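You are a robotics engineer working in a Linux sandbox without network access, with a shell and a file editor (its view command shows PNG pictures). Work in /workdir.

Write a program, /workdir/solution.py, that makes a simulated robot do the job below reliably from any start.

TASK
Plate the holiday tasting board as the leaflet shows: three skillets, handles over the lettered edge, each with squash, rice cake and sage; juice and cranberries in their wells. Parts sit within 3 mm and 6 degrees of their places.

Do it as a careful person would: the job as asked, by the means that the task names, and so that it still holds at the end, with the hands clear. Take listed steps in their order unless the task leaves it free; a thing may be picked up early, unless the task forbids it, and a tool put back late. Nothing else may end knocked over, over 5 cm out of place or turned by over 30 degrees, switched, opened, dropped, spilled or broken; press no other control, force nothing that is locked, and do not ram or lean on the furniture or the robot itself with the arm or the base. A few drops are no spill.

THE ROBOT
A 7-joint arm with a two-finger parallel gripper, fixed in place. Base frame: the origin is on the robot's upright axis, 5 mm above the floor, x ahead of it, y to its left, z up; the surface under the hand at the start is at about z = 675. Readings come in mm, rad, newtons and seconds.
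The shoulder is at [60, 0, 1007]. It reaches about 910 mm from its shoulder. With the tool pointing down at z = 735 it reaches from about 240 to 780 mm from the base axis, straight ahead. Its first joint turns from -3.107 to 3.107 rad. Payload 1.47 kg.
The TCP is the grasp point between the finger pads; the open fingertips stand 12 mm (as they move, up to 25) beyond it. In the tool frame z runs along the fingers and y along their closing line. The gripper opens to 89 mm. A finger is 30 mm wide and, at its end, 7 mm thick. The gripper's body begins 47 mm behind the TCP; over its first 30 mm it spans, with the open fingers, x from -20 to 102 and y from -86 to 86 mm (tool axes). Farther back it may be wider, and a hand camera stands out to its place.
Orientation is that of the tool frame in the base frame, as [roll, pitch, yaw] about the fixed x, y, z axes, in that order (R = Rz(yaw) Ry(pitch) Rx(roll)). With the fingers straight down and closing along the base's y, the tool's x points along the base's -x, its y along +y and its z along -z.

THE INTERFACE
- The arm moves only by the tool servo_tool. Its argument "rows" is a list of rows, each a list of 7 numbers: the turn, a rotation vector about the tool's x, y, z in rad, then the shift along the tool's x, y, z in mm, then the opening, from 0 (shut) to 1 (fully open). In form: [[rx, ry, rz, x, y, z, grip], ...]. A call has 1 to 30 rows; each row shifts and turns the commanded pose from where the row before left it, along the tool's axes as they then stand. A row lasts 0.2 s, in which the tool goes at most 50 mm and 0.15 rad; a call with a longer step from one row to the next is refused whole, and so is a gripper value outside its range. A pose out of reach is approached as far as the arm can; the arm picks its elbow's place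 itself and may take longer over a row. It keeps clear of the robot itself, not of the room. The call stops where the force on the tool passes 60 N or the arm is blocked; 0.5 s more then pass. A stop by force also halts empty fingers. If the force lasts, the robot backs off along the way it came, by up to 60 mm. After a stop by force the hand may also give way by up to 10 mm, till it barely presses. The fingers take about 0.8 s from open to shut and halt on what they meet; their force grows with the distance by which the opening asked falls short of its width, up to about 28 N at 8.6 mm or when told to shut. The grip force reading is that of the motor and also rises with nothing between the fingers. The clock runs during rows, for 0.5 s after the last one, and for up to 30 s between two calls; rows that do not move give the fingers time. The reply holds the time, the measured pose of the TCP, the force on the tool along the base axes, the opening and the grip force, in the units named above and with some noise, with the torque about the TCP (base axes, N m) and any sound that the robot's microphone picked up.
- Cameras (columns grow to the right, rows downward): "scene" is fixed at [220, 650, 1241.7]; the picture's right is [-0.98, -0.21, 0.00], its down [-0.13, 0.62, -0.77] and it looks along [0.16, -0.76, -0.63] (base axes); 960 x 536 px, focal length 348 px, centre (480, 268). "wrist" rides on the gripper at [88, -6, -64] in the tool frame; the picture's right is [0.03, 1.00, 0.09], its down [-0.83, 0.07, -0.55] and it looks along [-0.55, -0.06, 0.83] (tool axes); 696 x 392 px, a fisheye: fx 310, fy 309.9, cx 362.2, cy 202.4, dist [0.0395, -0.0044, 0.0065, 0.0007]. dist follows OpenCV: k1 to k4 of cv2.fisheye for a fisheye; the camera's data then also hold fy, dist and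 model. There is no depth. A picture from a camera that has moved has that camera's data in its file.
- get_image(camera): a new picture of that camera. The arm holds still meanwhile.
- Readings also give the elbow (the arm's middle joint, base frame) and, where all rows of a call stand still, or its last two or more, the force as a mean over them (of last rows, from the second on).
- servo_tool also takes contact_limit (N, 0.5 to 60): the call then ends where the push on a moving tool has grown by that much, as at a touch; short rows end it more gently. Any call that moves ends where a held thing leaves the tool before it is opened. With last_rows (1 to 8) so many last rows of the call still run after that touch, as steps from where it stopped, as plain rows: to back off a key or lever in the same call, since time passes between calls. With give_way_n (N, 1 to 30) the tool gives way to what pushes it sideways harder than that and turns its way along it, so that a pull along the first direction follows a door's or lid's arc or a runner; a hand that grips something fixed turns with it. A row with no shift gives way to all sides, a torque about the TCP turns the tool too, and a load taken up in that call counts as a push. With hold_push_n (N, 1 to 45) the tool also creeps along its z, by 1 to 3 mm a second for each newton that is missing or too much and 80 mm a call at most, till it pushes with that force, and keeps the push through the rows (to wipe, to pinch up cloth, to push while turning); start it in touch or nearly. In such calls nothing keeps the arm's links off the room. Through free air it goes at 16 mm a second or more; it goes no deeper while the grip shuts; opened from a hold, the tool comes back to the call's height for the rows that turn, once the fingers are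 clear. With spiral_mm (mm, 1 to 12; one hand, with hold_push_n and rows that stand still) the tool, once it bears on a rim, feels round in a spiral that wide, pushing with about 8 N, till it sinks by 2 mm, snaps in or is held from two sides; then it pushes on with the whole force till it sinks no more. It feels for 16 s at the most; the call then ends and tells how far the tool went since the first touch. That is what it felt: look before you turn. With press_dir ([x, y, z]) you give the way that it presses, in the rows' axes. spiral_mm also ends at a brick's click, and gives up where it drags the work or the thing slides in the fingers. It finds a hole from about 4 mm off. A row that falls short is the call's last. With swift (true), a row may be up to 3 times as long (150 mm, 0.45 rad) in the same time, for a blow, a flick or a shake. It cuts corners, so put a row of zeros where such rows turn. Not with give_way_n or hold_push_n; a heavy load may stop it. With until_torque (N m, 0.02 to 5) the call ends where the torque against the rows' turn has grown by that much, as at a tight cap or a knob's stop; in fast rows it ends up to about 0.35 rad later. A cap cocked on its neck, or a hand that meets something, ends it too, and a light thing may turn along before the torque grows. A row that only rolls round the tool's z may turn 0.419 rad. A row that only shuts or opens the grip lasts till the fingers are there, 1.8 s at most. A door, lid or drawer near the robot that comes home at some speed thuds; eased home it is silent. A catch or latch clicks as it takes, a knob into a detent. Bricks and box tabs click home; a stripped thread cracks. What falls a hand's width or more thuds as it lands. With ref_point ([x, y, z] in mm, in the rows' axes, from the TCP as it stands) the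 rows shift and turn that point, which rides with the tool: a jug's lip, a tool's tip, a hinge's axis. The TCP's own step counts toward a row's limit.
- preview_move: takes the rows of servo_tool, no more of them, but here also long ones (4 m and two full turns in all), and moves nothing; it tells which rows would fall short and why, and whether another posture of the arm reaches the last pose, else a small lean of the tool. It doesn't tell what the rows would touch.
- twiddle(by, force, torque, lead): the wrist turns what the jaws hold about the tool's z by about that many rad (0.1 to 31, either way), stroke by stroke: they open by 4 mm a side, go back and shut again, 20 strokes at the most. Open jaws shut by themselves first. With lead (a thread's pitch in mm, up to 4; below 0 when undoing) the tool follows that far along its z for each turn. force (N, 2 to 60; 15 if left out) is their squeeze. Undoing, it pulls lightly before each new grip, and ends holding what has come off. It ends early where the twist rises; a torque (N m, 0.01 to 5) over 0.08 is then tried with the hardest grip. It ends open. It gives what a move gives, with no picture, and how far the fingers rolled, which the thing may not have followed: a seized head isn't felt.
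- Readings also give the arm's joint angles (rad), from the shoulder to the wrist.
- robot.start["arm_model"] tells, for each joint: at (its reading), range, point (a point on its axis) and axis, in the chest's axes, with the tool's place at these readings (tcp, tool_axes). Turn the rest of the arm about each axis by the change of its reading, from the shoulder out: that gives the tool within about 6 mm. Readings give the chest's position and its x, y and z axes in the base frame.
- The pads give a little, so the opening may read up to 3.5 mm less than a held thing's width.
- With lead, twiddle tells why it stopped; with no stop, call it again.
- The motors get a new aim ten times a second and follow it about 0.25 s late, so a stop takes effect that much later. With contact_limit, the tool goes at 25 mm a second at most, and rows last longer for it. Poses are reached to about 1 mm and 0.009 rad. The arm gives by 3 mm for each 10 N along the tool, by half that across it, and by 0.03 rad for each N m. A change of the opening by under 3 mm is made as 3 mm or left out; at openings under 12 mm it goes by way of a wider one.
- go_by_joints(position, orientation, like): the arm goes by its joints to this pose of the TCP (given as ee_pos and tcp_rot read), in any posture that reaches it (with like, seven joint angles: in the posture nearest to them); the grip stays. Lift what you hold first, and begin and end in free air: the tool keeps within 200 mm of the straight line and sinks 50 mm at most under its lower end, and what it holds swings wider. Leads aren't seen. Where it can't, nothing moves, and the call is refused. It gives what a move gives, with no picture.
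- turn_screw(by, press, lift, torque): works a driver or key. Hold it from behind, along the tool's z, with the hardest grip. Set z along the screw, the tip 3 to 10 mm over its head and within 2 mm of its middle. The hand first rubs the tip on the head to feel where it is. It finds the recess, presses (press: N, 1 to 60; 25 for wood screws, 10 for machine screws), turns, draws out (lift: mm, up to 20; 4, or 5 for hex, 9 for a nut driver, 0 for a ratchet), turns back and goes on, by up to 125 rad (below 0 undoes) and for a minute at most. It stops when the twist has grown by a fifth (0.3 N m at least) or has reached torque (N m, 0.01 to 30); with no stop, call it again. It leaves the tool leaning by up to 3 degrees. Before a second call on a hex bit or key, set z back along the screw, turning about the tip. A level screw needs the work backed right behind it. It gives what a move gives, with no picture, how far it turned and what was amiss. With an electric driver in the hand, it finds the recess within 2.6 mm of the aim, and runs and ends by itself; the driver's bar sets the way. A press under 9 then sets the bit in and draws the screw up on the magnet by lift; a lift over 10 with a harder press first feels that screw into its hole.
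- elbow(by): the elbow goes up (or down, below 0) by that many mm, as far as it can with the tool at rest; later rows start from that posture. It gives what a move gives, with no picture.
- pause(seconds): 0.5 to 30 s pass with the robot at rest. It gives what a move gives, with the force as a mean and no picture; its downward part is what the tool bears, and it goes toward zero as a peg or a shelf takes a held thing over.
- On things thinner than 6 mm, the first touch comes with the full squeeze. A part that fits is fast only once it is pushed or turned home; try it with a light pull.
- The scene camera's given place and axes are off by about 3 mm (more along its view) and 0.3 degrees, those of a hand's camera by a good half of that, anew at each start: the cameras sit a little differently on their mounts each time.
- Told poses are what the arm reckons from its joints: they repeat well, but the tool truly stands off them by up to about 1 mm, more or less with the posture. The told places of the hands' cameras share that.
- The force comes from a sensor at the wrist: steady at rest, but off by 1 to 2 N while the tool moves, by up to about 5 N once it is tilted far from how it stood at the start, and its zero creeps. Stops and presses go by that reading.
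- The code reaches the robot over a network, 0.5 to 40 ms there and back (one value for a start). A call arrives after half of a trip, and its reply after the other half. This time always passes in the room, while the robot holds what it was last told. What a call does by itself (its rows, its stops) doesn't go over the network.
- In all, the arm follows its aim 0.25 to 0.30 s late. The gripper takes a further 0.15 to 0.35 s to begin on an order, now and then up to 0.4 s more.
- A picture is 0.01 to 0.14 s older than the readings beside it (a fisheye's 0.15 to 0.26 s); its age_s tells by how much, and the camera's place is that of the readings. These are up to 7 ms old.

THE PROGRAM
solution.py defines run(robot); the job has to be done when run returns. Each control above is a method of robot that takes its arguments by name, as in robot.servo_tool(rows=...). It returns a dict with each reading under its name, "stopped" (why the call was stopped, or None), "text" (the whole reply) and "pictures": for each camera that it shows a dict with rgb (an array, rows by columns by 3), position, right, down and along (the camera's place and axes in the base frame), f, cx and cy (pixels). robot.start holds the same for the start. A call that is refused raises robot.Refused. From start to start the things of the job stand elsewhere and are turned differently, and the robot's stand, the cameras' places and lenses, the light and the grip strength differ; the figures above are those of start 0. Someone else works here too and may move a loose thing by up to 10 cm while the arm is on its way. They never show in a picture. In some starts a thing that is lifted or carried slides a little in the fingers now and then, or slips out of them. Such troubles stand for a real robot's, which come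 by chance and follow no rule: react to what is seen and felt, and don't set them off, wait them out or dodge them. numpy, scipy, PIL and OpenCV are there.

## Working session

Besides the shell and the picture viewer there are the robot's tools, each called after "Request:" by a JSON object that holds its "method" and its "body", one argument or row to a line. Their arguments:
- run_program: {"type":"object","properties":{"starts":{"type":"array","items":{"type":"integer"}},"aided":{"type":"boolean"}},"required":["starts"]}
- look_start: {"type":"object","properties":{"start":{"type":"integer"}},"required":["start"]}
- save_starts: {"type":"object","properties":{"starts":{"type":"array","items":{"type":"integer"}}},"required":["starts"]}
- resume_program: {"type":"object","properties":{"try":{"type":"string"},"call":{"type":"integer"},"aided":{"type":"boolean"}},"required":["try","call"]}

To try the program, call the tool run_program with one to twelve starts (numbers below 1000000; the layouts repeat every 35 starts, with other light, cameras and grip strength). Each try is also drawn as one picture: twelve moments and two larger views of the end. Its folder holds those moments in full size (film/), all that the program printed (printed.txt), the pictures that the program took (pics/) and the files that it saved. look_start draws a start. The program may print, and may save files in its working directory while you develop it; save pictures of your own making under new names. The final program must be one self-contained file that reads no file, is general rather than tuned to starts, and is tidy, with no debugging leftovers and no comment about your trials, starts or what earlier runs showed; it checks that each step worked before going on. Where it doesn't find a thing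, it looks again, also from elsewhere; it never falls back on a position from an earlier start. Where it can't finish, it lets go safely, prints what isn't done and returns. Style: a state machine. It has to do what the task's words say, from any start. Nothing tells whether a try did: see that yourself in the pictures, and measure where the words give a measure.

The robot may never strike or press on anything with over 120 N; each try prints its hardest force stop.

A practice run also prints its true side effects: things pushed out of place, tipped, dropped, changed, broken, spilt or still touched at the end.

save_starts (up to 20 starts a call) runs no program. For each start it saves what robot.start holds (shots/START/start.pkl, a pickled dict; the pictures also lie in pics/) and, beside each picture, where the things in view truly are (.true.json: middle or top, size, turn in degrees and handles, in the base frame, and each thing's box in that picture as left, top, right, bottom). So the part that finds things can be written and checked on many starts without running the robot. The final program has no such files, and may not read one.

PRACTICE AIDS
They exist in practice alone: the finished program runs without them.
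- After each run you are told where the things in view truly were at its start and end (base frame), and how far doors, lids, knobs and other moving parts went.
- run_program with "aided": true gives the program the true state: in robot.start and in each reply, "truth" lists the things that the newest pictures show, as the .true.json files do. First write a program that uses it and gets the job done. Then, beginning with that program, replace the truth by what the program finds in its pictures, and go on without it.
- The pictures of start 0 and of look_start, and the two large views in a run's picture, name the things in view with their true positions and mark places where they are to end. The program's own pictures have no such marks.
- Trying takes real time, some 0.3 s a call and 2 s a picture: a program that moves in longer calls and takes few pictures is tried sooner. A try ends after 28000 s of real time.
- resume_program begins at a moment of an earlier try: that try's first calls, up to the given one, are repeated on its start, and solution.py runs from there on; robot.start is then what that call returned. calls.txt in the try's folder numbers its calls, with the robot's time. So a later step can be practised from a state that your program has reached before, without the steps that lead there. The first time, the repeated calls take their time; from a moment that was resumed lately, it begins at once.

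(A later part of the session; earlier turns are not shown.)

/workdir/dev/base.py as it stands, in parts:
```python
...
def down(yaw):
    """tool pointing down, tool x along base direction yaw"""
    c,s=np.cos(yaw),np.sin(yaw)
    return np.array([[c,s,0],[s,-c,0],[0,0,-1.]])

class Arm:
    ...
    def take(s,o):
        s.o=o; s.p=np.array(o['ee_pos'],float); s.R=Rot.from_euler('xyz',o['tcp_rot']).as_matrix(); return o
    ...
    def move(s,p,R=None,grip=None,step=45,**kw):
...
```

Request:
{"method": "run_program", "body": {
  "starts": [0],
  "aided": true
}}

```text
start 0: the program ran to its end; ended at 27 s after 28 calls; force stops 0; side effects: none; picture: runs/002_start0/film.png
truly, at the start (base frame, mm): tasting board middle [550.0, 43.0, 686.0], turned 4.0 degrees; mini skillet middle [447.0, -200.0, 686.0], turned -4.0 degrees; small juice bottle middle [490.0, -288.0, 718.0], turned 100.0 degrees; squash slice middle [431.0, 231.0, 686.0], turned 158.0 degrees; rice cake middle [444.0, 293.0, 688.0], turned -74.0 degrees; sage tip middle [429.0, 372.0, 688.0], turned -42.0 degrees; mini skillet middle [581.0, -206.0, 686.0], turned 2.0 degrees; small juice bottle middle [492.0, -362.0, 718.0], turned -1.0 degrees; squash slice middle [532.0, 252.0, 686.0], turned 39.0 degrees; rice cake middle [500.0, 307.0, 688.0], turned -29.0 degrees; sage tip middle [514.0, 384.0, 688.0], turned -34.0 degrees; mini skillet middle [733.0, -203.0, 686.0], turned -84.0 degrees; small juice bottle middle [766.0, -280.0, 718.0], turned -121.0 degrees; squash slice middle [637.0, 236.0, 686.0], turned 77.0 degrees; rice cake middle [586.0, 335.0, 688.0], turned -52.0 degrees; sage tip middle [599.0, 396.0, 688.0], turned -26.0 degrees
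truly, at the end (base frame, mm): tasting board middle [550.0, 43.0, 686.0], turned 4.0 degrees; mini skillet middle [447.0, -200.0, 686.0], turned -4.0 degrees; small juice bottle middle [490.0, -288.0, 718.0], turned 100.0 degrees; squash slice middle [431.0, 231.0, 686.0], turned 158.0 degrees; rice cake middle [444.0, 293.0, 688.0], turned -74.0 degrees; sage tip middle [429.0, 372.0, 688.0], turned -42.0 degrees; mini skillet middle [581.0, -206.0, 686.0], turned 2.0 degrees; small juice bottle middle [492.0, -362.0, 718.0], turned -1.0 degrees; squash slice middle [532.0, 252.0, 686.0], turned 39.0 degrees; rice cake middle [500.0, 307.0, 688.0], turned -29.0 degrees; sage tip middle [514.0, 384.0, 688.0], turned -34.0 degrees; mini skillet middle [733.0, -203.0, 686.0], turned -84.0 degrees; small juice bottle middle [766.0, -280.0, 718.0], turned -121.0 degrees; squash slice middle [637.0, 236.0, 686.0], turned 77.0 degrees; rice cake middle [586.0, 335.0, 688.0], turned -52.0 degrees; sage tip middle [599.0, 396.0, 688.0], turned -26.0 degrees
t', 'ft_force', 'ft_torque', 'opening', 'finger_force', 'joint angles', 'elbow', "joints allow a turn about the tool's z of", 'chest position', 'chest axes', 'truth', 'pictures'])
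cmd [720, 0, 860] got [720.0, -0.4, 860.5] [3.136, 0.297, -3.141] [ 0.0058 -0.003   0.0006] None [] [2.311, -0.948, -2.009, 1.613, -1.084, 0.937, -2.55] 2.9 0.6543269157409668
cmd [720, 150, 860] got [719.9, 148.8, 860.0] [3.136, 0.297, -3.141] [ 0.0058 -0.003   0.0006] None [] [2.623, -0.963, -2.051, 1.517, -1.117, 0.997, -2.32] 5.1 1.1820626258850098
cmd [720, 150, 920] got [719.7, 149.5, 919.9] [3.142, 0.499, -3.14] [ 0.0004 -0.001   0.0014] None [] [2.513, -0.817, -1.993, 1.677, -1.23, 0.852, -2.187] 6.2 0.5240476131439209
cmd [720, 0, 920] got [719.7, 0.9, 920.7] [3.14, 0.498, -3.141] [ 0.0019 -0.002   0.0005] None [] [2.169, -0.819, -1.929, 1.77, -1.171, 0.757, -2.445] 8.4 1.1172258853912354
cmd [520, 43, 860] got [520.2, 42.2, 859.4] [-3.14, -0.55, 3.14] [-0.0008 -0.     -0.0014] None [] [2.402, -0.932, -1.977, 1.566, -0.599, 1.721, -2.594] 11.3 1.4255213737487793
cmd [480, 240, 780] got [480.6, 239.2, 779.7] [-3.141, -0.003, 3.139] [-0.0006 -0.003  -0.0026] None [] [2.569, -0.796, -1.974, 2.112, -0.96, 0.929, -1.979] 13.0 0.8144421577453613
cmd [490, 380, 740] got [490.4, 379.0, 740.8] [3.14, -0.002, 3.141] [ 0.0016 -0.002  -0.0006] None [] [3.053, -1.023, -2.136, 1.728, -1.018, 1.007, -1.831] 15.2 1.0451583862304688
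cmd [470, 384, 730] got [470.1, 383.6, 729.7] [3.138, 0.3, 3.141] [ 0.0034  0.     -0.0006] None [] [3.021, -1.005, -2.089, 1.941, -1.497, 0.962, -1.403] 17.3 1.075608730316162
cmd [490, 380, 860] got [489.5, 380.5, 860.1] [-3.142, 0.0, -3.14] [ 0.0004 -0.      0.0016] None [] [2.923, -0.984, -1.826, 1.681, -0.991, 1.299, -1.84] 19.3 1.021284580230713
cmd [540, -206, 860] got [539.9, -207.0, 859.4] [3.136, -0.001, -3.14] [ 0.0056 -0.001   0.0016] None [] [1.6, -1.04, -1.66, 1.895, -1.079, 1.333, -2.875] 22.7 1.7476129531860352
cmd [560, -206, 770] got [561.1, -206.1, 769.7] [3.14, -0.002, -3.14] [ 0.0016 -0.002   0.0016] None [] [1.73, -1.154, -1.848, 1.85, -1.218, 1.213, -2.831] 23.9 0.6406345367431641
cmd [580, -320, 810] got [580.9, -320.1, 809.8] [3.138, 0.0, -3.138] [ 0.0036 -0.      0.0036] None [] [1.73, -1.417, -1.599, 1.496, -1.412, 1.555, -3.067] 25.9 1.056955099105835
cmd [550, -150, 790] got [580.8, -319.2, 810.6] [3.136, 0.002, -3.138] [ 0.0028  0.006  -1.5672] None [] [1.73, -1.485, -1.529, 1.496, -1.484, 1.618, -3.058] 26.7 0.46825647354125977
```

```bash
cd /workdir; ls runs runs/002_start0 runs/002_start0/pics; cut -c1-900 runs/002_start0/printed.txt | head -40; tail -3 runs/002_start0/calls.txt | cut -c1-600
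```

```text
runs:
002_start0

runs/002_start0:
calls.txt
film
film.png
pics
printed.txt
shots.pkl
solution.py

runs/002_start0/pics:
000_scene.json
000_scene.png
000_wrist.json
000_wrist.png
002_wrist.json
002_wrist.png
004_wrist.json
004_wrist.png
007_wrist.json
007_wrist.png
009_wrist.json
009_wrist.png
011_wrist.json
011_wrist.png
014_wrist.json
014_wrist.png
016_wrist.json
016_wrist.png
018_wrist.json
018_wrist.png
021_wrist.json
021_wrist.png
023_wrist.json
023_wrist.png
026_wrist.json
026_wrist.png
028_wrist.json
028_wrist.png
030_wrist.json
030_wrist.png
032_wrist.json
032_wrist.png
[{'name': 'tasting board', 'centre': [550.0, 43.0, 686.0], 'size': [318.0, 179.0, 22.0], 'yaw': 4.0, 'tilt': 0, 'foot_top_z': [674.0, 697.0]}, {'name': 'mini skillet', 'centre': [447.0, -200.0, 686.0], 'size': [85.0, 129.0, 22.0], 'yaw': -4.0, 'tilt': 0, 'foot_top_z': [674.0, 697.0]}, {'name': 'small juice bottle', 'centre': [490.0, -288.0, 718.0], 'size': [33.0, 33.0, 87.0], 'yaw': 100.0, 'tilt': 0, 'foot_top_z': [675.0, 761.0]}, {'name': 'squash slice', 'centre': [431.0, 231.0, 686.0], 'size': [48.0, 48.0, 16.0], 'yaw': 158.0, 'tilt': 0, 'foot_top_z': [678.0, 694.0]}, {'name': 'rice cake', 'centre': [444.0, 293.0, 688.0], 'size': [40.0, 40.0, 20.0], 'yaw': -74.0, 'tilt': 0, 'foot_top_z': [678.0, 698.0]}, {'name': 'sage tip', 'centre': [429.0, 372.0, 688.0], 'size': [48.0, 43.0, 20.0], 'yaw': -42.0, 'tilt': 0, 'foot_top_z': [677.0, 698.0]}, {'name': 'mini skillet', 'centre': [581.0, -20
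cmd [680, 60, 960] got [680.1, 59.4, 959.4] [3.14, 0.192, 3.14] [ 0.0013 -0.008  -0.0016] None [] [2.339, -0.803, -1.847, 1.562, -0.89, 1.22, -2.543] 1.6 0.8767049312591553
taken
dict_keys(['stopped', 'text', 'taken', 'truth', 'pictures'])
time: 1.6
ee_pos: [680.1, 59.4, 959.4]
tcp_rot: [3.14, 0.192, 3.14]
ft_force: [0.1, -0.1, 0.4]
ft_torque: [0.0, 0.02, 0.0]
opening: 88.9
finger_force: 0.1
joint angles: [2.339, -0.803, -1.847, 1.562, -0.89, 1.22, -2.543]
elbow: [249.1, -124.1, 1200.0]
joints allow a turn about the tool's z of: [5.934, -0.524]
chest position: [-0.0, -0.2, 1007.0]
chest axes: [[1.0, 0.0, 0.0], [0.0, 1.0, 0.0], [0.0, 0.0, 1.0]]
dict_keys(['stopped', 'text', 'time', 'ee_pos', 'tcp_rot', 'ft_force', 'ft_torque', 'opening', 'finger_force', 'joint angles', 'elbow', "joints allow a turn about the tool's z of", 'chest position', 'chest axes', 'truth', 'pictures'])
cmd [720, 0, 860] got [720.0, -0.4, 860.5] [3.136, 0.297, -3.141] [ 0.0058 -0.003   0.0006] None [] [2.311, -0.948, -2.009, 1.613, -1.084, 0.937, -2.55] 2.9 0.6543269157409668
cmd [720, 150, 860] got [719.9, 148.8, 860.0] [3.136, 0.297, -3.141] [ 0.0058 -0.003   0.0006] None [] [2.623, -0.963, -2.051, 1.517, -1.117, 0.997, -2.32] 5.1 1.1820626258850098
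cmd [720, 150, 920] got [719.7, 149.5, 919.9] [3.142, 0.499, -3.14] [ 0.0004 -0.001   0.0014] None [] [2.513, -0.817, -1.993, 1.677, -1.23, 0.852, -2.187] 6.2 0.5240476131439209
cmd [720, 0, 920] got [719.7, 0.9, 920.7] [3.14, 0.498, -3.141] [ 0.0019 -0.002   0.0005] None [] [2.169, -0.819, -1.929, 1.77, -1.171, 0.757, -2.445] 8.4 1.1172258853912354
cmd [520, 43, 860] got [520.2, 42.2, 859.4] [-3.14, -0.55, 3.14] [-0.0008 -0.     -0.0014] None [] [2.402, -0.932, -1.977, 1.566, -0.599, 1.721, -2.594] 11.3 1.4255213737487793
cmd [480, 240, 780] got [480.6, 239.2, 779.7] [-3.141, -0.003, 3.139] [-0.0006 -0.003  -0.0026] None [] [2.569, -0.796, -1.974, 2.112, -0.96, 0.929, -1.979] 13.0 0.8144421577453613
cmd [490, 380, 740] got [490.4, 379.0, 740.8] [3.14, -0.002, 3.141] [ 0.0016 -0.002  -0.0006] None [] [3.053, -1.023, -2.136, 1.728, -1.018, 1.007, -1.831] 15.2 1.0451583862304688
cmd [470, 384, 730] got [470.1, 383.6, 729.7] [3.138, 0.3, 3.141] [ 0.0034  0.     -0.0006] None [] [3.021, -1.005, -2.089, 1.941, -1.497, 0.962, -1.403] 17.3 1.075608730316162
cmd [490, 380, 860] got [489.5, 380.5, 860.1] [-3.142, 0.0, -3.14] [ 0.0004 -0.      0.0016] None [] [2.923, -0.984, -1.826, 1.681, -0.991, 1.299, -1.84] 19.3 1.021284580230713
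cmd [540, -206, 860] got [539.9, -207.0, 859.4] [3.136, -0.001, -3.14] [ 0.0056 -0.001   0.0016] None [] [1.6, -1.04, -1.66, 1.895, -1.079, 1.333, -2.875] 22.7 1.7476129531860352
cmd [560, -206, 770] got [561.1, -206.1, 769.7] [3.14, -0.002, -3.14] [ 0.0016 -0.002   0.0016] None [] [1.73, -1.154, -1.848, 1.85, -1.218, 1.213, -2.831] 23.9 0.6406345367431641
cmd [580, -320, 810] got [580.9, -320.1, 809.8] [3.138, 0.0, -3.138] [ 0.0036 -0.      0.0036] None [] [1.73, -1.417, -1.599, 1.496, -1.412, 1.555, -3.067] 25.9 1.056955099105835
cmd [550, -150, 790] got [580.8, -319.2, 810.6] [3.136, 0.002, -3.138] [ 0.0028  0.006  -1.5672] None [] [1.73, -1.485, -1.529, 1.496, -1.484, 1.618, -3.058] 26.7 0.46825647354125977
26 25.9 s get_image
27 26.7 s servo_tool
28 26.8 s get_image
```

```bash
cd /workdir; cat > dev/cam.py <<'EOF'
import numpy as np, cv2
class Cam:
    def __init__(s,p):
        s.p=np.array(p['position'],float); R=np.array([p['right'],p['down'],p['along']],float)
        u,_,vt=np.linalg.svd(R); s.R=u@vt
        s.f=p['f']; s.fy=p.get('fy',p['f']); s.cx=p['cx']; s.cy=p['cy']; s.k=np.array(p['dist']) if p.get('model')=='fisheye' else None
        s.rgb=p['rgb']
    def proj(s,P):
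        q=(np.asarray(P,float)-s.p)@s.R.T
        if s.k is None:
            z=np.where(q[...,2]>1,q[...,2],np.nan)
            return np.stack([s.cx+s.f*q[...,0]/z,s.cy+s.fy*q[...,1]/z],-1)
        r=np.hypot(q[...,0],q[...,1])+1e-9; t=np.arctan2(r,q[...,2]); t2=t*t
        d=t*(1+t2*(s.k[0]+t2*(s.k[1]+t2*(s.k[2]+t2*s.k[3]))))
        return np.stack([s.cx+s.f*d*q[...,0]/r,s.cy+s.fy*d*q[...,1]/r],-1)
    def ray(s,uv):
        uv=np.asarray(uv,float); x=(uv[...,0]-s.cx)/s.f; y=(uv[...,1]-s.cy)/s.fy
        if s.k is None:
            q=np.stack([x,y,np.ones_like(x)],-1); q/=np.linalg.norm(q,axis=-1,keepdims=True)
        else:
            d=np.hypot(x,y)+1e-12; t=d.copy()
            for _ in range(12):
                t2=t*t; t=d/(1+t2*(s.k[0]+t2*(s.k[1]+t2*(s.k[2]+t2*s.k[3]))))
            q=np.stack([np.sin(t)*x/d,np.sin(t)*y/d,np.cos(t)],-1)
        return q@s.R
    def onz(s,uv,z):
        d=s.ray(uv); return s.p+d*((z-s.p[2])/d[...,2])[...,None]
    def ortho(s,x0,x1,y0,y1,z,res):
        X,Y=np.meshgrid(np.arange(x0,x1,res),np.arange(y1,y0,-res))
        uv=s.proj(np.stack([X,Y,np.full_like(X,z,dtype=float)],-1)).astype(np.float32)
        return cv2.remap(s.rgb,uv[...,0],uv[...,1],cv2.INTER_CUBIC)
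EOF
python3 -c "
import pickle,cv2,numpy as np
S=pickle.load(open('runs/002_start0/shots.pkl','rb'))
I=[s['pictures']['wrist']['rgb'][::-1,::-1,::-1] for s in S]
cv2.imwrite('/tmp/a.png',cv2.resize(np.vstack([np.hstack(I[1:3]),np.hstack(I[3:5])]),None,fx=1.35,fy=1.35,interpolation=cv2.INTER_CUBIC))
cv2.imwrite('/tmp/b.png',np.vstack([np.hstack(I[5:7]),np.hstack(I[7:9]),np.hstack(I[11:13])]))
"
```

```text
(no output)
```

View /tmp/a.png

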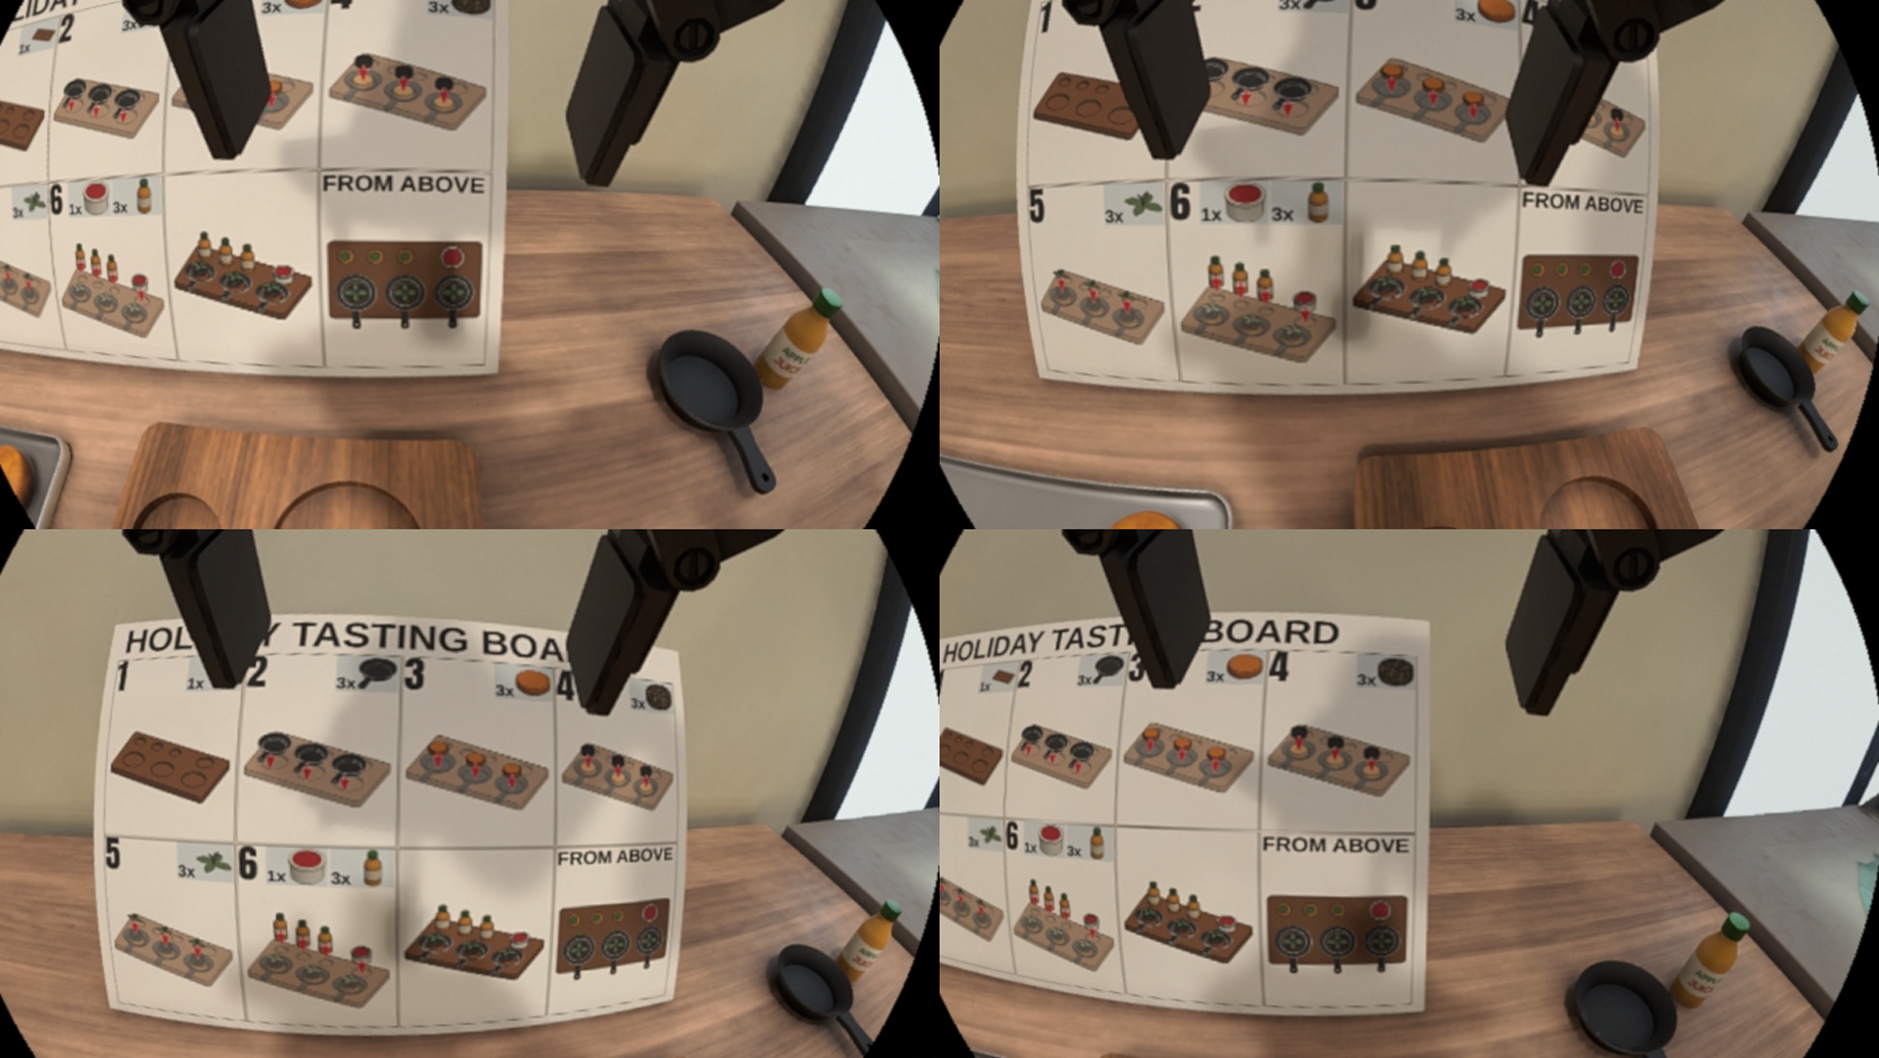

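View /tmp/b.png

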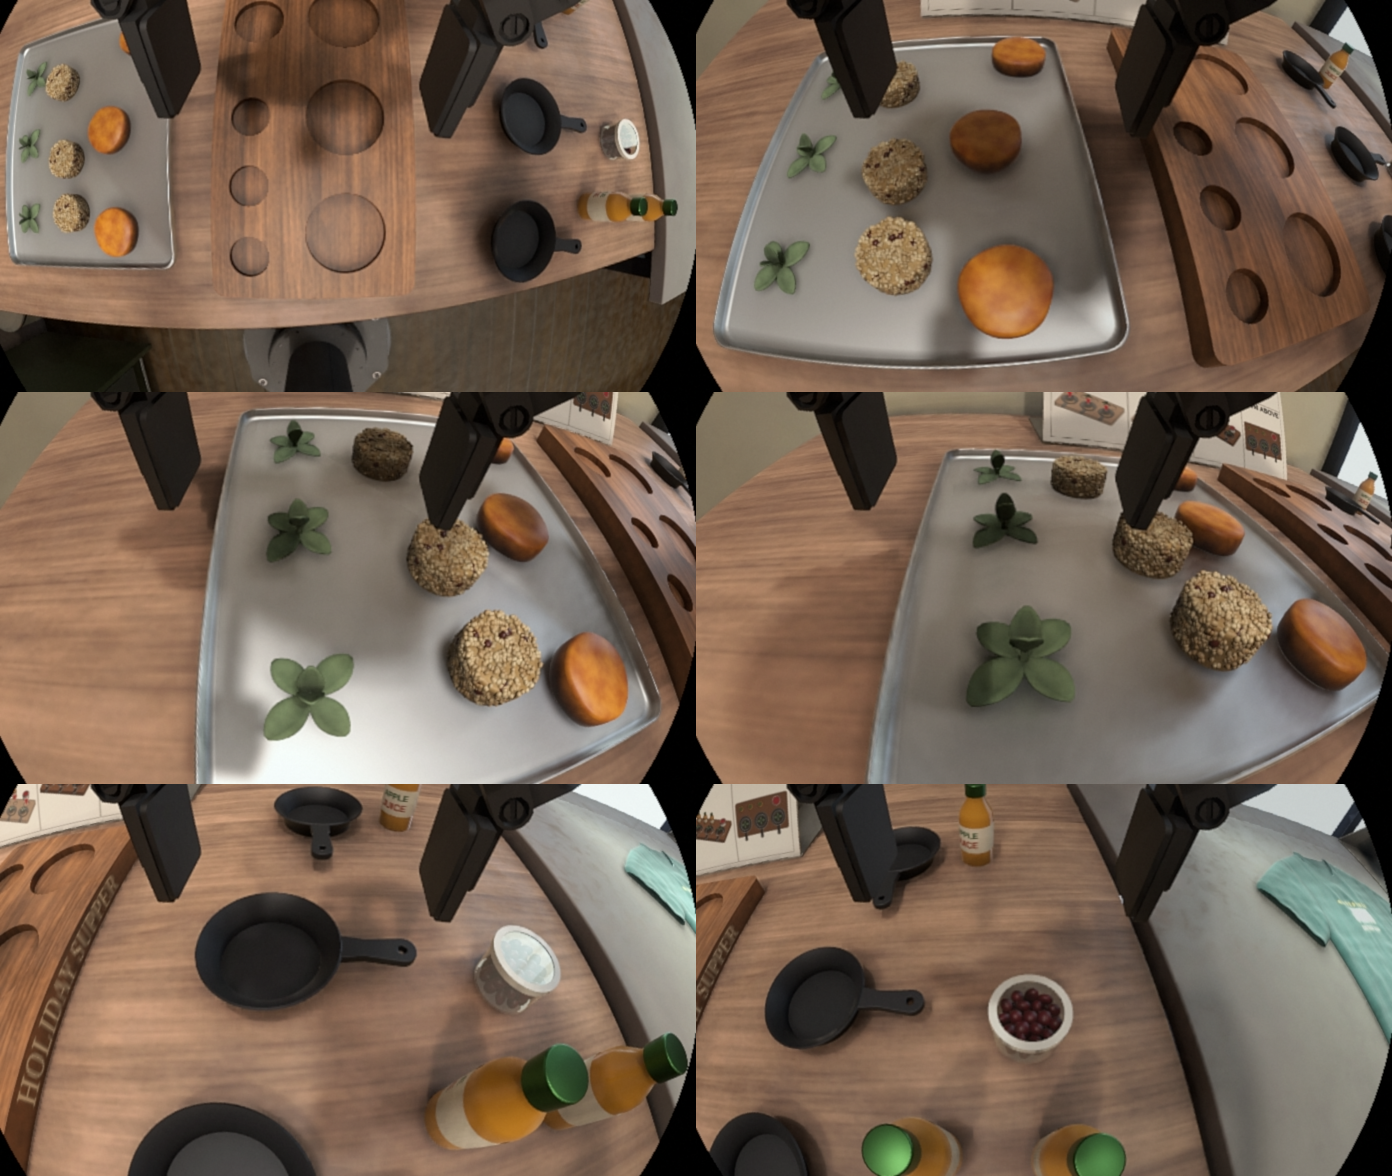

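```bash
cd /workdir; python3 -c "
import pickle,cv2,numpy as np,sys
sys.path.insert(0,'dev')
from cam import Cam
S=pickle.load(open('runs/002_start0/shots.pkl','rb'))
C=[Cam(s['pictures']['wrist']) for s in S]
def tri(obs):
    A=np.zeros((3,3));b=np.zeros(3)
    for c,uv in obs:
        d=c.ray(uv);M=np.eye(3)-np.outer(d,d);A+=M;b+=M@c.p
    return np.linalg.solve(A,b)
def px(x,y):
    x/=1.35;y/=1.35
    return [695-(x%696),391-(y%392)]
print('BR',tri([(C[1],px(498,373)),(C[2],px(1637,368)),(C[3],px(675,998)),(C[4],px(1425,1010))]))
print('BL',tri([(C[2],px(1040,378)),(C[3],px(110,1008))]))
print('TR',tri([(C[3],px(678,652)),(C[4],px(1429,621))]))
print('above',tri([(C[1],px(405,292)),(C[2],px(1580,301)),(C[3],px(614,942)),(C[4],px(1337,941))]))
print('final',tri([(C[1],px(238,280)),(C[2],px(1424,296)),(C[3],px(467,951)),(C[4],px(1182,931))]))
print('5',tri([(C[2],px(1093,305)),(C[3],px(164,950))]))
"
```

```text
BR [765.76782576 -56.47650866 682.96884816]
BL [725.51760723 352.23623749 681.91339276]
TR [903.68633612 -41.65284934 908.90237055]
above [790.00956479   4.18084572 725.33606183]
final [785.22648282 107.05790707 725.99728   ]
5 [749.84502195 294.17196869 735.20014211]
```

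Request:
{"method": "look_start", "body": {
  "start": 4
}}

```text
time: 0.0
ee_pos: [301.2, 403.7, 1013.9]
tcp_rot: [3.14, 0.002, -3.141]
ft_force: [0.0, 0.0, 0.0]
ft_torque: [0.0, 0.0, 0.0]
opening: 88.7
finger_force: 0.1
joint angles: [0.998, -0.026, 0.033, 1.936, 0.002, 1.23, -2.11]
elbow: [83.1, 38.9, 1300.9]
chest position: [0.0, 0.1, 1007.0]
chest axes: [[1.0, -0.0005, 0.0], [0.0005, 1.0, 0.0], [0.0, 0.0, 1.0]]
pictures: runs/003_start4/pics/000_scene.png, runs/003_start4/pics/000_wrist.png
```

```bash
cd /workdir; cat dev/base.py > solution.py; cat >> solution.py <<'EOF'
def run(robot):
    a=Arm(robot)
    shots=[]
    def look(p,R,grip=None):
        o=a.move(p,R,grip)
        print('cmd',np.round(p),'got',o['ee_pos'],o['stopped'],o['joint angles'],o['ft_force'])
        o=robot.get_image(camera='wrist'); shots.append(o)
        return o
    Ry=lambda t:Rot.from_euler('y',t).as_matrix()
    # leaflet
    a.move([700,4,800],down(np.pi)@Ry(-0.5))
    look([795,10,790],down(np.pi)@Ry(-0.6))
    look([785,110,790],down(np.pi)@Ry(-0.6))
    look([775,205,790],down(np.pi)@Ry(-0.6))
    look([760,295,790],down(np.pi)@Ry(-0.6))
    a.move([600,295,850],down(np.pi))
    o=robot.preview_move(rows=[[0,0,3.0,0,0,0,1],[0,0,3.0,0,0,0,1]])
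    print(o)
    o=robot.preview_move(rows=[[0,0,0,-100,0,0,1],[0,0,0,-100,0,0,1],[0,0,0,-100,0,0,1]])
    print(o)
    o=a.take(robot.go_by_joints(position=[500,370,850],orientation=[np.pi,0,np.pi],like=[0.6,0.2,0,1.8,0,1.2,-2.5])); print(o['text'])
    a.cp=a.p.copy();a.cR=a.R.copy()
    # sage from above and the sides
    look([505,378,735],down(np.pi))
    look([470,378,745],down(np.pi)@Ry(-0.45))
    a.move([470,378,800],down(np.pi))
    for yaw in (-42,48,93,138):
        y=np.radians(yaw+90)
        c=np.array([429,372,688.])
        a.move(c+[0,0,100],down(y))
        R=down(y)@Ry(-0.75)
        look(c+[0,0,50]+np.array([np.cos(y),np.sin(y),0])*(-35),R)
        a.move(c+[0,0,100],down(y))
    pickle.dump(shots,open('shots.pkl','wb'))
EOF
```

```text
(no output)
```

Request:
{"method": "run_program", "body": {
  "starts": [0],
  "aided": true
}}

```text
start 0: the program ran to its end; ended at 45 s after 34 calls; force stops 0; side effects: none; picture: runs/004_start0/film.png
truly, at the start (base frame, mm): tasting board middle [550.0, 43.0, 686.0], turned 4.0 degrees; mini skillet middle [447.0, -200.0, 686.0], turned -4.0 degrees; small juice bottle middle [490.0, -288.0, 718.0], turned 100.0 degrees; squash slice middle [431.0, 231.0, 686.0], turned 158.0 degrees; rice cake middle [444.0, 293.0, 688.0], turned -74.0 degrees; sage tip middle [429.0, 372.0, 688.0], turned -42.0 degrees; mini skillet middle [581.0, -206.0, 686.0], turned 2.0 degrees; small juice bottle middle [492.0, -362.0, 718.0], turned -1.0 degrees; squash slice middle [532.0, 252.0, 686.0], turned 39.0 degrees; rice cake middle [500.0, 307.0, 688.0], turned -29.0 degrees; sage tip middle [514.0, 384.0, 688.0], turned -34.0 degrees; mini skillet middle [733.0, -203.0, 686.0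], turned -84.0 degrees; small juice bottle middle [766.0, -280.0, 718.0], turned -121.0 degrees; squash slice middle [637.0, 236.0, 686.0], turned 77.0 degrees; rice cake middle [586.0, 335.0, 688.0], turned -52.0 degrees; sage tip middle [599.0, 396.0, 688.0], turned -26.0 degrees
truly, at the end (base frame, mm): tasting board middle [550.0, 43.0, 686.0], turned 4.0 degrees; mini skillet middle [447.0, -200.0, 686.0], turned -4.0 degrees; small juice bottle middle [490.0, -288.0, 718.0], turned 100.0 degrees; squash slice middle [431.0, 231.0, 686.0], turned 158.0 degrees; rice cake middle [444.0, 293.0, 688.0], turned -74.0 degrees; sage tip middle [429.0, 372.0, 688.0], turned -42.0 degrees; small juice bottle middle [492.0, -362.0, 718.0], turned -1.0 degrees; squash slice middle [532.0, 252.0, 686.0], turned 39.0 degrees; rice cake middle [500.0, 307.0, 688.0], turned -29.0 degrees; sage tip middle [514.0, 384.0, 688.0], turned -34.0 degrees; squash slice middle [637.0, 236.0, 686.0], turned 77.0 degrees; rice cake middle [586.0, 335.0, 688.0], turned -52.0 degrees; sage tip middle [599.0, 396.0, 688.0], turned -26.0 degrees; baking tray middle [525.0, 306.0, 680.0], turned -82.0 degrees
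', 'centre': [581.0, -206.0, 686.0], 'size': [85.0, 129.0, 22.0], 'yaw': 2.0, 'tilt': 0, 'foot_top_z': [674.0, 697.0]}, {'name': 'small juice bottle', 'centre': [492.0, -362.0, 718.0], 'size': [33.0, 33.0, 87.0], 'yaw': -1.0, 'tilt': 0, 'foot_top_z': [675.0, 761.0]}, {'name': 'squash slice', 'centre': [532.0, 252.0, 686.0], 'size': [48.0, 48.0, 16.0], 'yaw': 39.0, 'tilt': 0, 'foot_top_z': [678.0, 694.0]}, {'name': 'rice cake', 'centre': [500.0, 307.0, 688.0], 'size': [40.0, 40.0, 20.0], 'yaw': -29.0, 'tilt': 0, 'foot_top_z': [678.0, 698.0]}, {'name': 'sage tip', 'centre': [514.0, 384.0, 688.0], 'size': [48.0, 43.0, 20.0], 'yaw': -34.0, 'tilt': 0, 'foot_top_z': [677.0, 698.0]}, {'name': 'mini skillet', 'centre': [733.0, -203.0, 686.0], 'size': [85.0, 129.0, 22.0], 'yaw': -84.0, 'tilt': 0, 'foot_top_z': [674.0, 697.0]}, {'name': 'small juice bottle', 'centre': [766.0, -280.0, 718.0], 'size': [33.0, 33.0, 87.0], 'yaw': -121.0, 'tilt': 0, 'foot_top_z': [675.0, 761.0]}, {'name': 'squash slice', 'centre': [637.0, 236.0, 686.0], 'size': [48.0, 48.0, 16.0], 'yaw': 77.0, 'tilt': 0, 'foot_top_z': [678.0, 694.0]}, {'name': 'rice cake', 'centre': [586.0, 335.0, 688.0], 'size': [40.0, 40.0, 20.0], 'yaw': -52.0, 'tilt': 0, 'foot_top_z': [678.0, 698.0]}, {'name': 'sage tip', 'centre': [599.0, 396.0, 688.0], 'size': [48.0, 43.0, 20.0], 'yaw': -26.0, 'tilt': 0, 'foot_top_z': [677.0, 698.0]}], 'pictures': {}}
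time: 14.1
ee_pos: [500.1, 369.9, 850.2]
tcp_rot: [-3.14, 0.002, -3.14]
ft_force: [0.2, 0.0, 0.2]
ft_torque: [-0.01, 0.03, 0.0]
opening: 88.9
finger_force: 0.0
joint angles: [0.614, 0.475, 0.099, 1.754, -0.059, 0.916, -2.405]
elbow: [203.8, 108.1, 1244.1]
chest position: [-0.0, -0.2, 1007.0]
chest axes: [[1.0, 0.0, 0.0], [0.0, 1.0, 0.0], [0.0, 0.0, 1.0]]
cmd [505 378 735] got [503.8, 378.1, 734.2] None [0.614, 0.709, 0.101, 1.745, -0.101, 0.696, -2.374] [-0.2, -0.3, -0.2]
cmd [470 378 745] got [469.1, 378.4, 745.2] None [1.213, 0.586, -0.443, 2.135, -0.539, 0.194, -1.749] [0.0, 0.0, 0.0]
cmd [406. 346. 738.] got [405.2, 346.3, 738.5] None [0.967, 1.063, -0.279, 1.155, 0.176, 1.705, -0.152] [0.1, 0.1, -0.1]
cmd [455. 349. 738.] got [454.5, 349.5, 738.5] None [1.384, 0.738, -0.461, 1.909, -0.621, 0.799, -0.899] [0.0, -0.2, 0.2]
cmd [464. 374. 738.] got [463.7, 374.0, 738.0] None [1.778, 0.934, -1.026, 2.204, -0.908, -0.131, -1.103] [-0.2, -0.4, 0.1]
cmd [452. 398. 738.] got [452.1, 398.2, 738.9] None [1.089, 0.737, -0.412, 2.337, -0.382, -0.702, -2.695] [0.0, 0.3, -0.1]
```

```bash
cd /workdir; cut -c1-700 runs/004_start0/printed.txt | sed -n 1,6p;  python3 -c "
import pickle,cv2,numpy as np,sys
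sys.path.insert(0,'dev')
from cam import Cam
S=pickle.load(open('runs/004_start0/shots.pkl','rb'))
C=[Cam(s['pictures']['wrist']) for s in S]
names=set()
for s in S+pickle.load(open('runs/002_start0/shots.pkl','rb')):
    for t in s['truth']:
        if t['name'] not in names: names.add(t['name']); print(t)
BR=np.array([765.77,-56.48,682.97]);BL=np.array([725.5,352.2,681.9]);TR=np.array([903.7,-41.65,908.9])
u=(BR-BL)/np.linalg.norm(BR-BL);v=(TR-BR)/np.linalg.norm(TR-BR)
out=[]
for c,ctr in zip(C[:4],[[790,4,725],[782,107,728],[772,205,728],[760,295,730]]):
    ctr=np.array(ctr,float);n=np.cross(u,v);ctr-=n*((ctr-BR)@n)
    a,b=np.meshgrid(np.arange(-55,55,.13),np.arange(45,-35,-.13))
    uv=c.proj(ctr+a[...,None]*u+b[...,None]*v).astype(np.float32)
    out.append(cv2.remap(c.rgb,uv[...,0],uv[...,1],cv2.INTER_CUBIC)[...,::-1])
im=np.vstack([np.hstack(out[:2]),np.hstack(out[2:])])
cv2.imwrite('/tmp/a.png',(255*(im/255.)**0.7).astype(np.uint8))
I=[c.rgb[::-1,::-1,::-1][:,100:560] for c in C[4:]]
cv2.imwrite('/tmp/b.png',np.vstack([np.hstack(I[:3]),np.hstack(I[3:])]))
"
```

```text
cmd [795  10 790] got [795.0, 10.7, 789.7] None [2.45, -1.168, -2.169, 1.466, -1.548, 0.604, -2.279] [-0.3, -0.4, -0.1]
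cmd [785 110 790] got [784.8, 109.1, 790.0] None [2.618, -1.138, -2.189, 1.475, -1.604, 0.665, -2.08] [-0.3, 0.1, -0.1]
cmd [775 205 790] got [775.8, 202.4, 789.4] None [2.812, -1.154, -2.197, 1.401, -1.618, 0.752, -1.958] [0.6, -0.5, 0.3]
cmd [760 295 790] got [759.6, 294.1, 789.5] None [3.0, -1.204, -2.178, 1.292, -1.63, 0.855, -1.885] [-0.7, -0.3, -0.1]
{'stopped': None, 'text': 'would fall short: row 2 (row 2: joint 1, 7 at its end (1 is at the shoulder); short by 3.0 mm and 0.611 rad; another posture of the arm reaches the last pose)', 'would fall short': 'row 2 (row 2: joint 1, 7 at its end (1 is at the shoulder); short by 3.0 mm and 0.611 rad; another posture of the arm reaches the last pose)', 'truth': [{'name': 'tasting board', 'centre': [550.0, 43.0, 686.0], 'size': [318.0, 179.0, 22.0], 'yaw': 4.0, 'tilt': 0, 'foot_top_z': [674.0, 697.0]}, {'name': 'mini skillet', 'centre': [447.0, -200.0, 686.0], 'size': [85.0, 129.0, 22.0], 'yaw': -4.0, 'tilt': 0, 'foot_top_z': [674.0, 697.0]}, {'name': 'small juice bottle', 'centre': [490.0, -288
{'stopped': None, 'text': 'would fall short: row 1, 2, 3 (row 1: joint 1 at its end (1 is at the shoulder); short by 18.0 mm and 0.0 rad; no clear posture reaches the last pose from here)', 'would fall short': 'row 1, 2, 3 (row 1: joint 1 at its end (1 is at the shoulder); short by 18.0 mm and 0.0 rad; no clear posture reaches the last pose from here)', 'truth': [{'name': 'tasting board', 'centre': [550.0, 43.0, 686.0], 'size': [318.0, 179.0, 22.0], 'yaw': 4.0, 'tilt': 0, 'foot_top_z': [674.0, 697.0]}, {'name': 'mini skillet', 'centre': [447.0, -200.0, 686.0], 'size': [85.0, 129.0, 22.0], 'yaw': -4.0, 'tilt': 0, 'foot_top_z': [674.0, 697.0]}, {'name': 'small juice bottle', 'centre': [490.0, 
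{'name': 'tasting board', 'centre': [550.0, 43.0, 686.0], 'size': [318.0, 179.0, 22.0], 'yaw': 4.0, 'tilt': 0, 'foot_top_z': [674.0, 697.0]}
{'name': 'mini skillet', 'centre': [447.0, -200.0, 686.0], 'size': [85.0, 129.0, 22.0], 'yaw': -4.0, 'tilt': 0, 'foot_top_z': [674.0, 697.0]}
{'name': 'small juice bottle', 'centre': [490.0, -288.0, 718.0], 'size': [33.0, 33.0, 87.0], 'yaw': 100.0, 'tilt': 0, 'foot_top_z': [675.0, 761.0]}
{'name': 'squash slice', 'centre': [431.0, 231.0, 686.0], 'size': [48.0, 48.0, 16.0], 'yaw': 158.0, 'tilt': 0, 'foot_top_z': [678.0, 694.0]}
{'name': 'rice cake', 'centre': [444.0, 293.0, 688.0], 'size': [40.0, 40.0, 20.0], 'yaw': -74.0, 'tilt': 0, 'foot_top_z': [678.0, 698.0]}
{'name': 'sage tip', 'centre': [429.0, 372.0, 688.0], 'size': [48.0, 43.0, 20.0], 'yaw': -42.0, 'tilt': 0, 'foot_top_z': [677.0, 698.0]}
```

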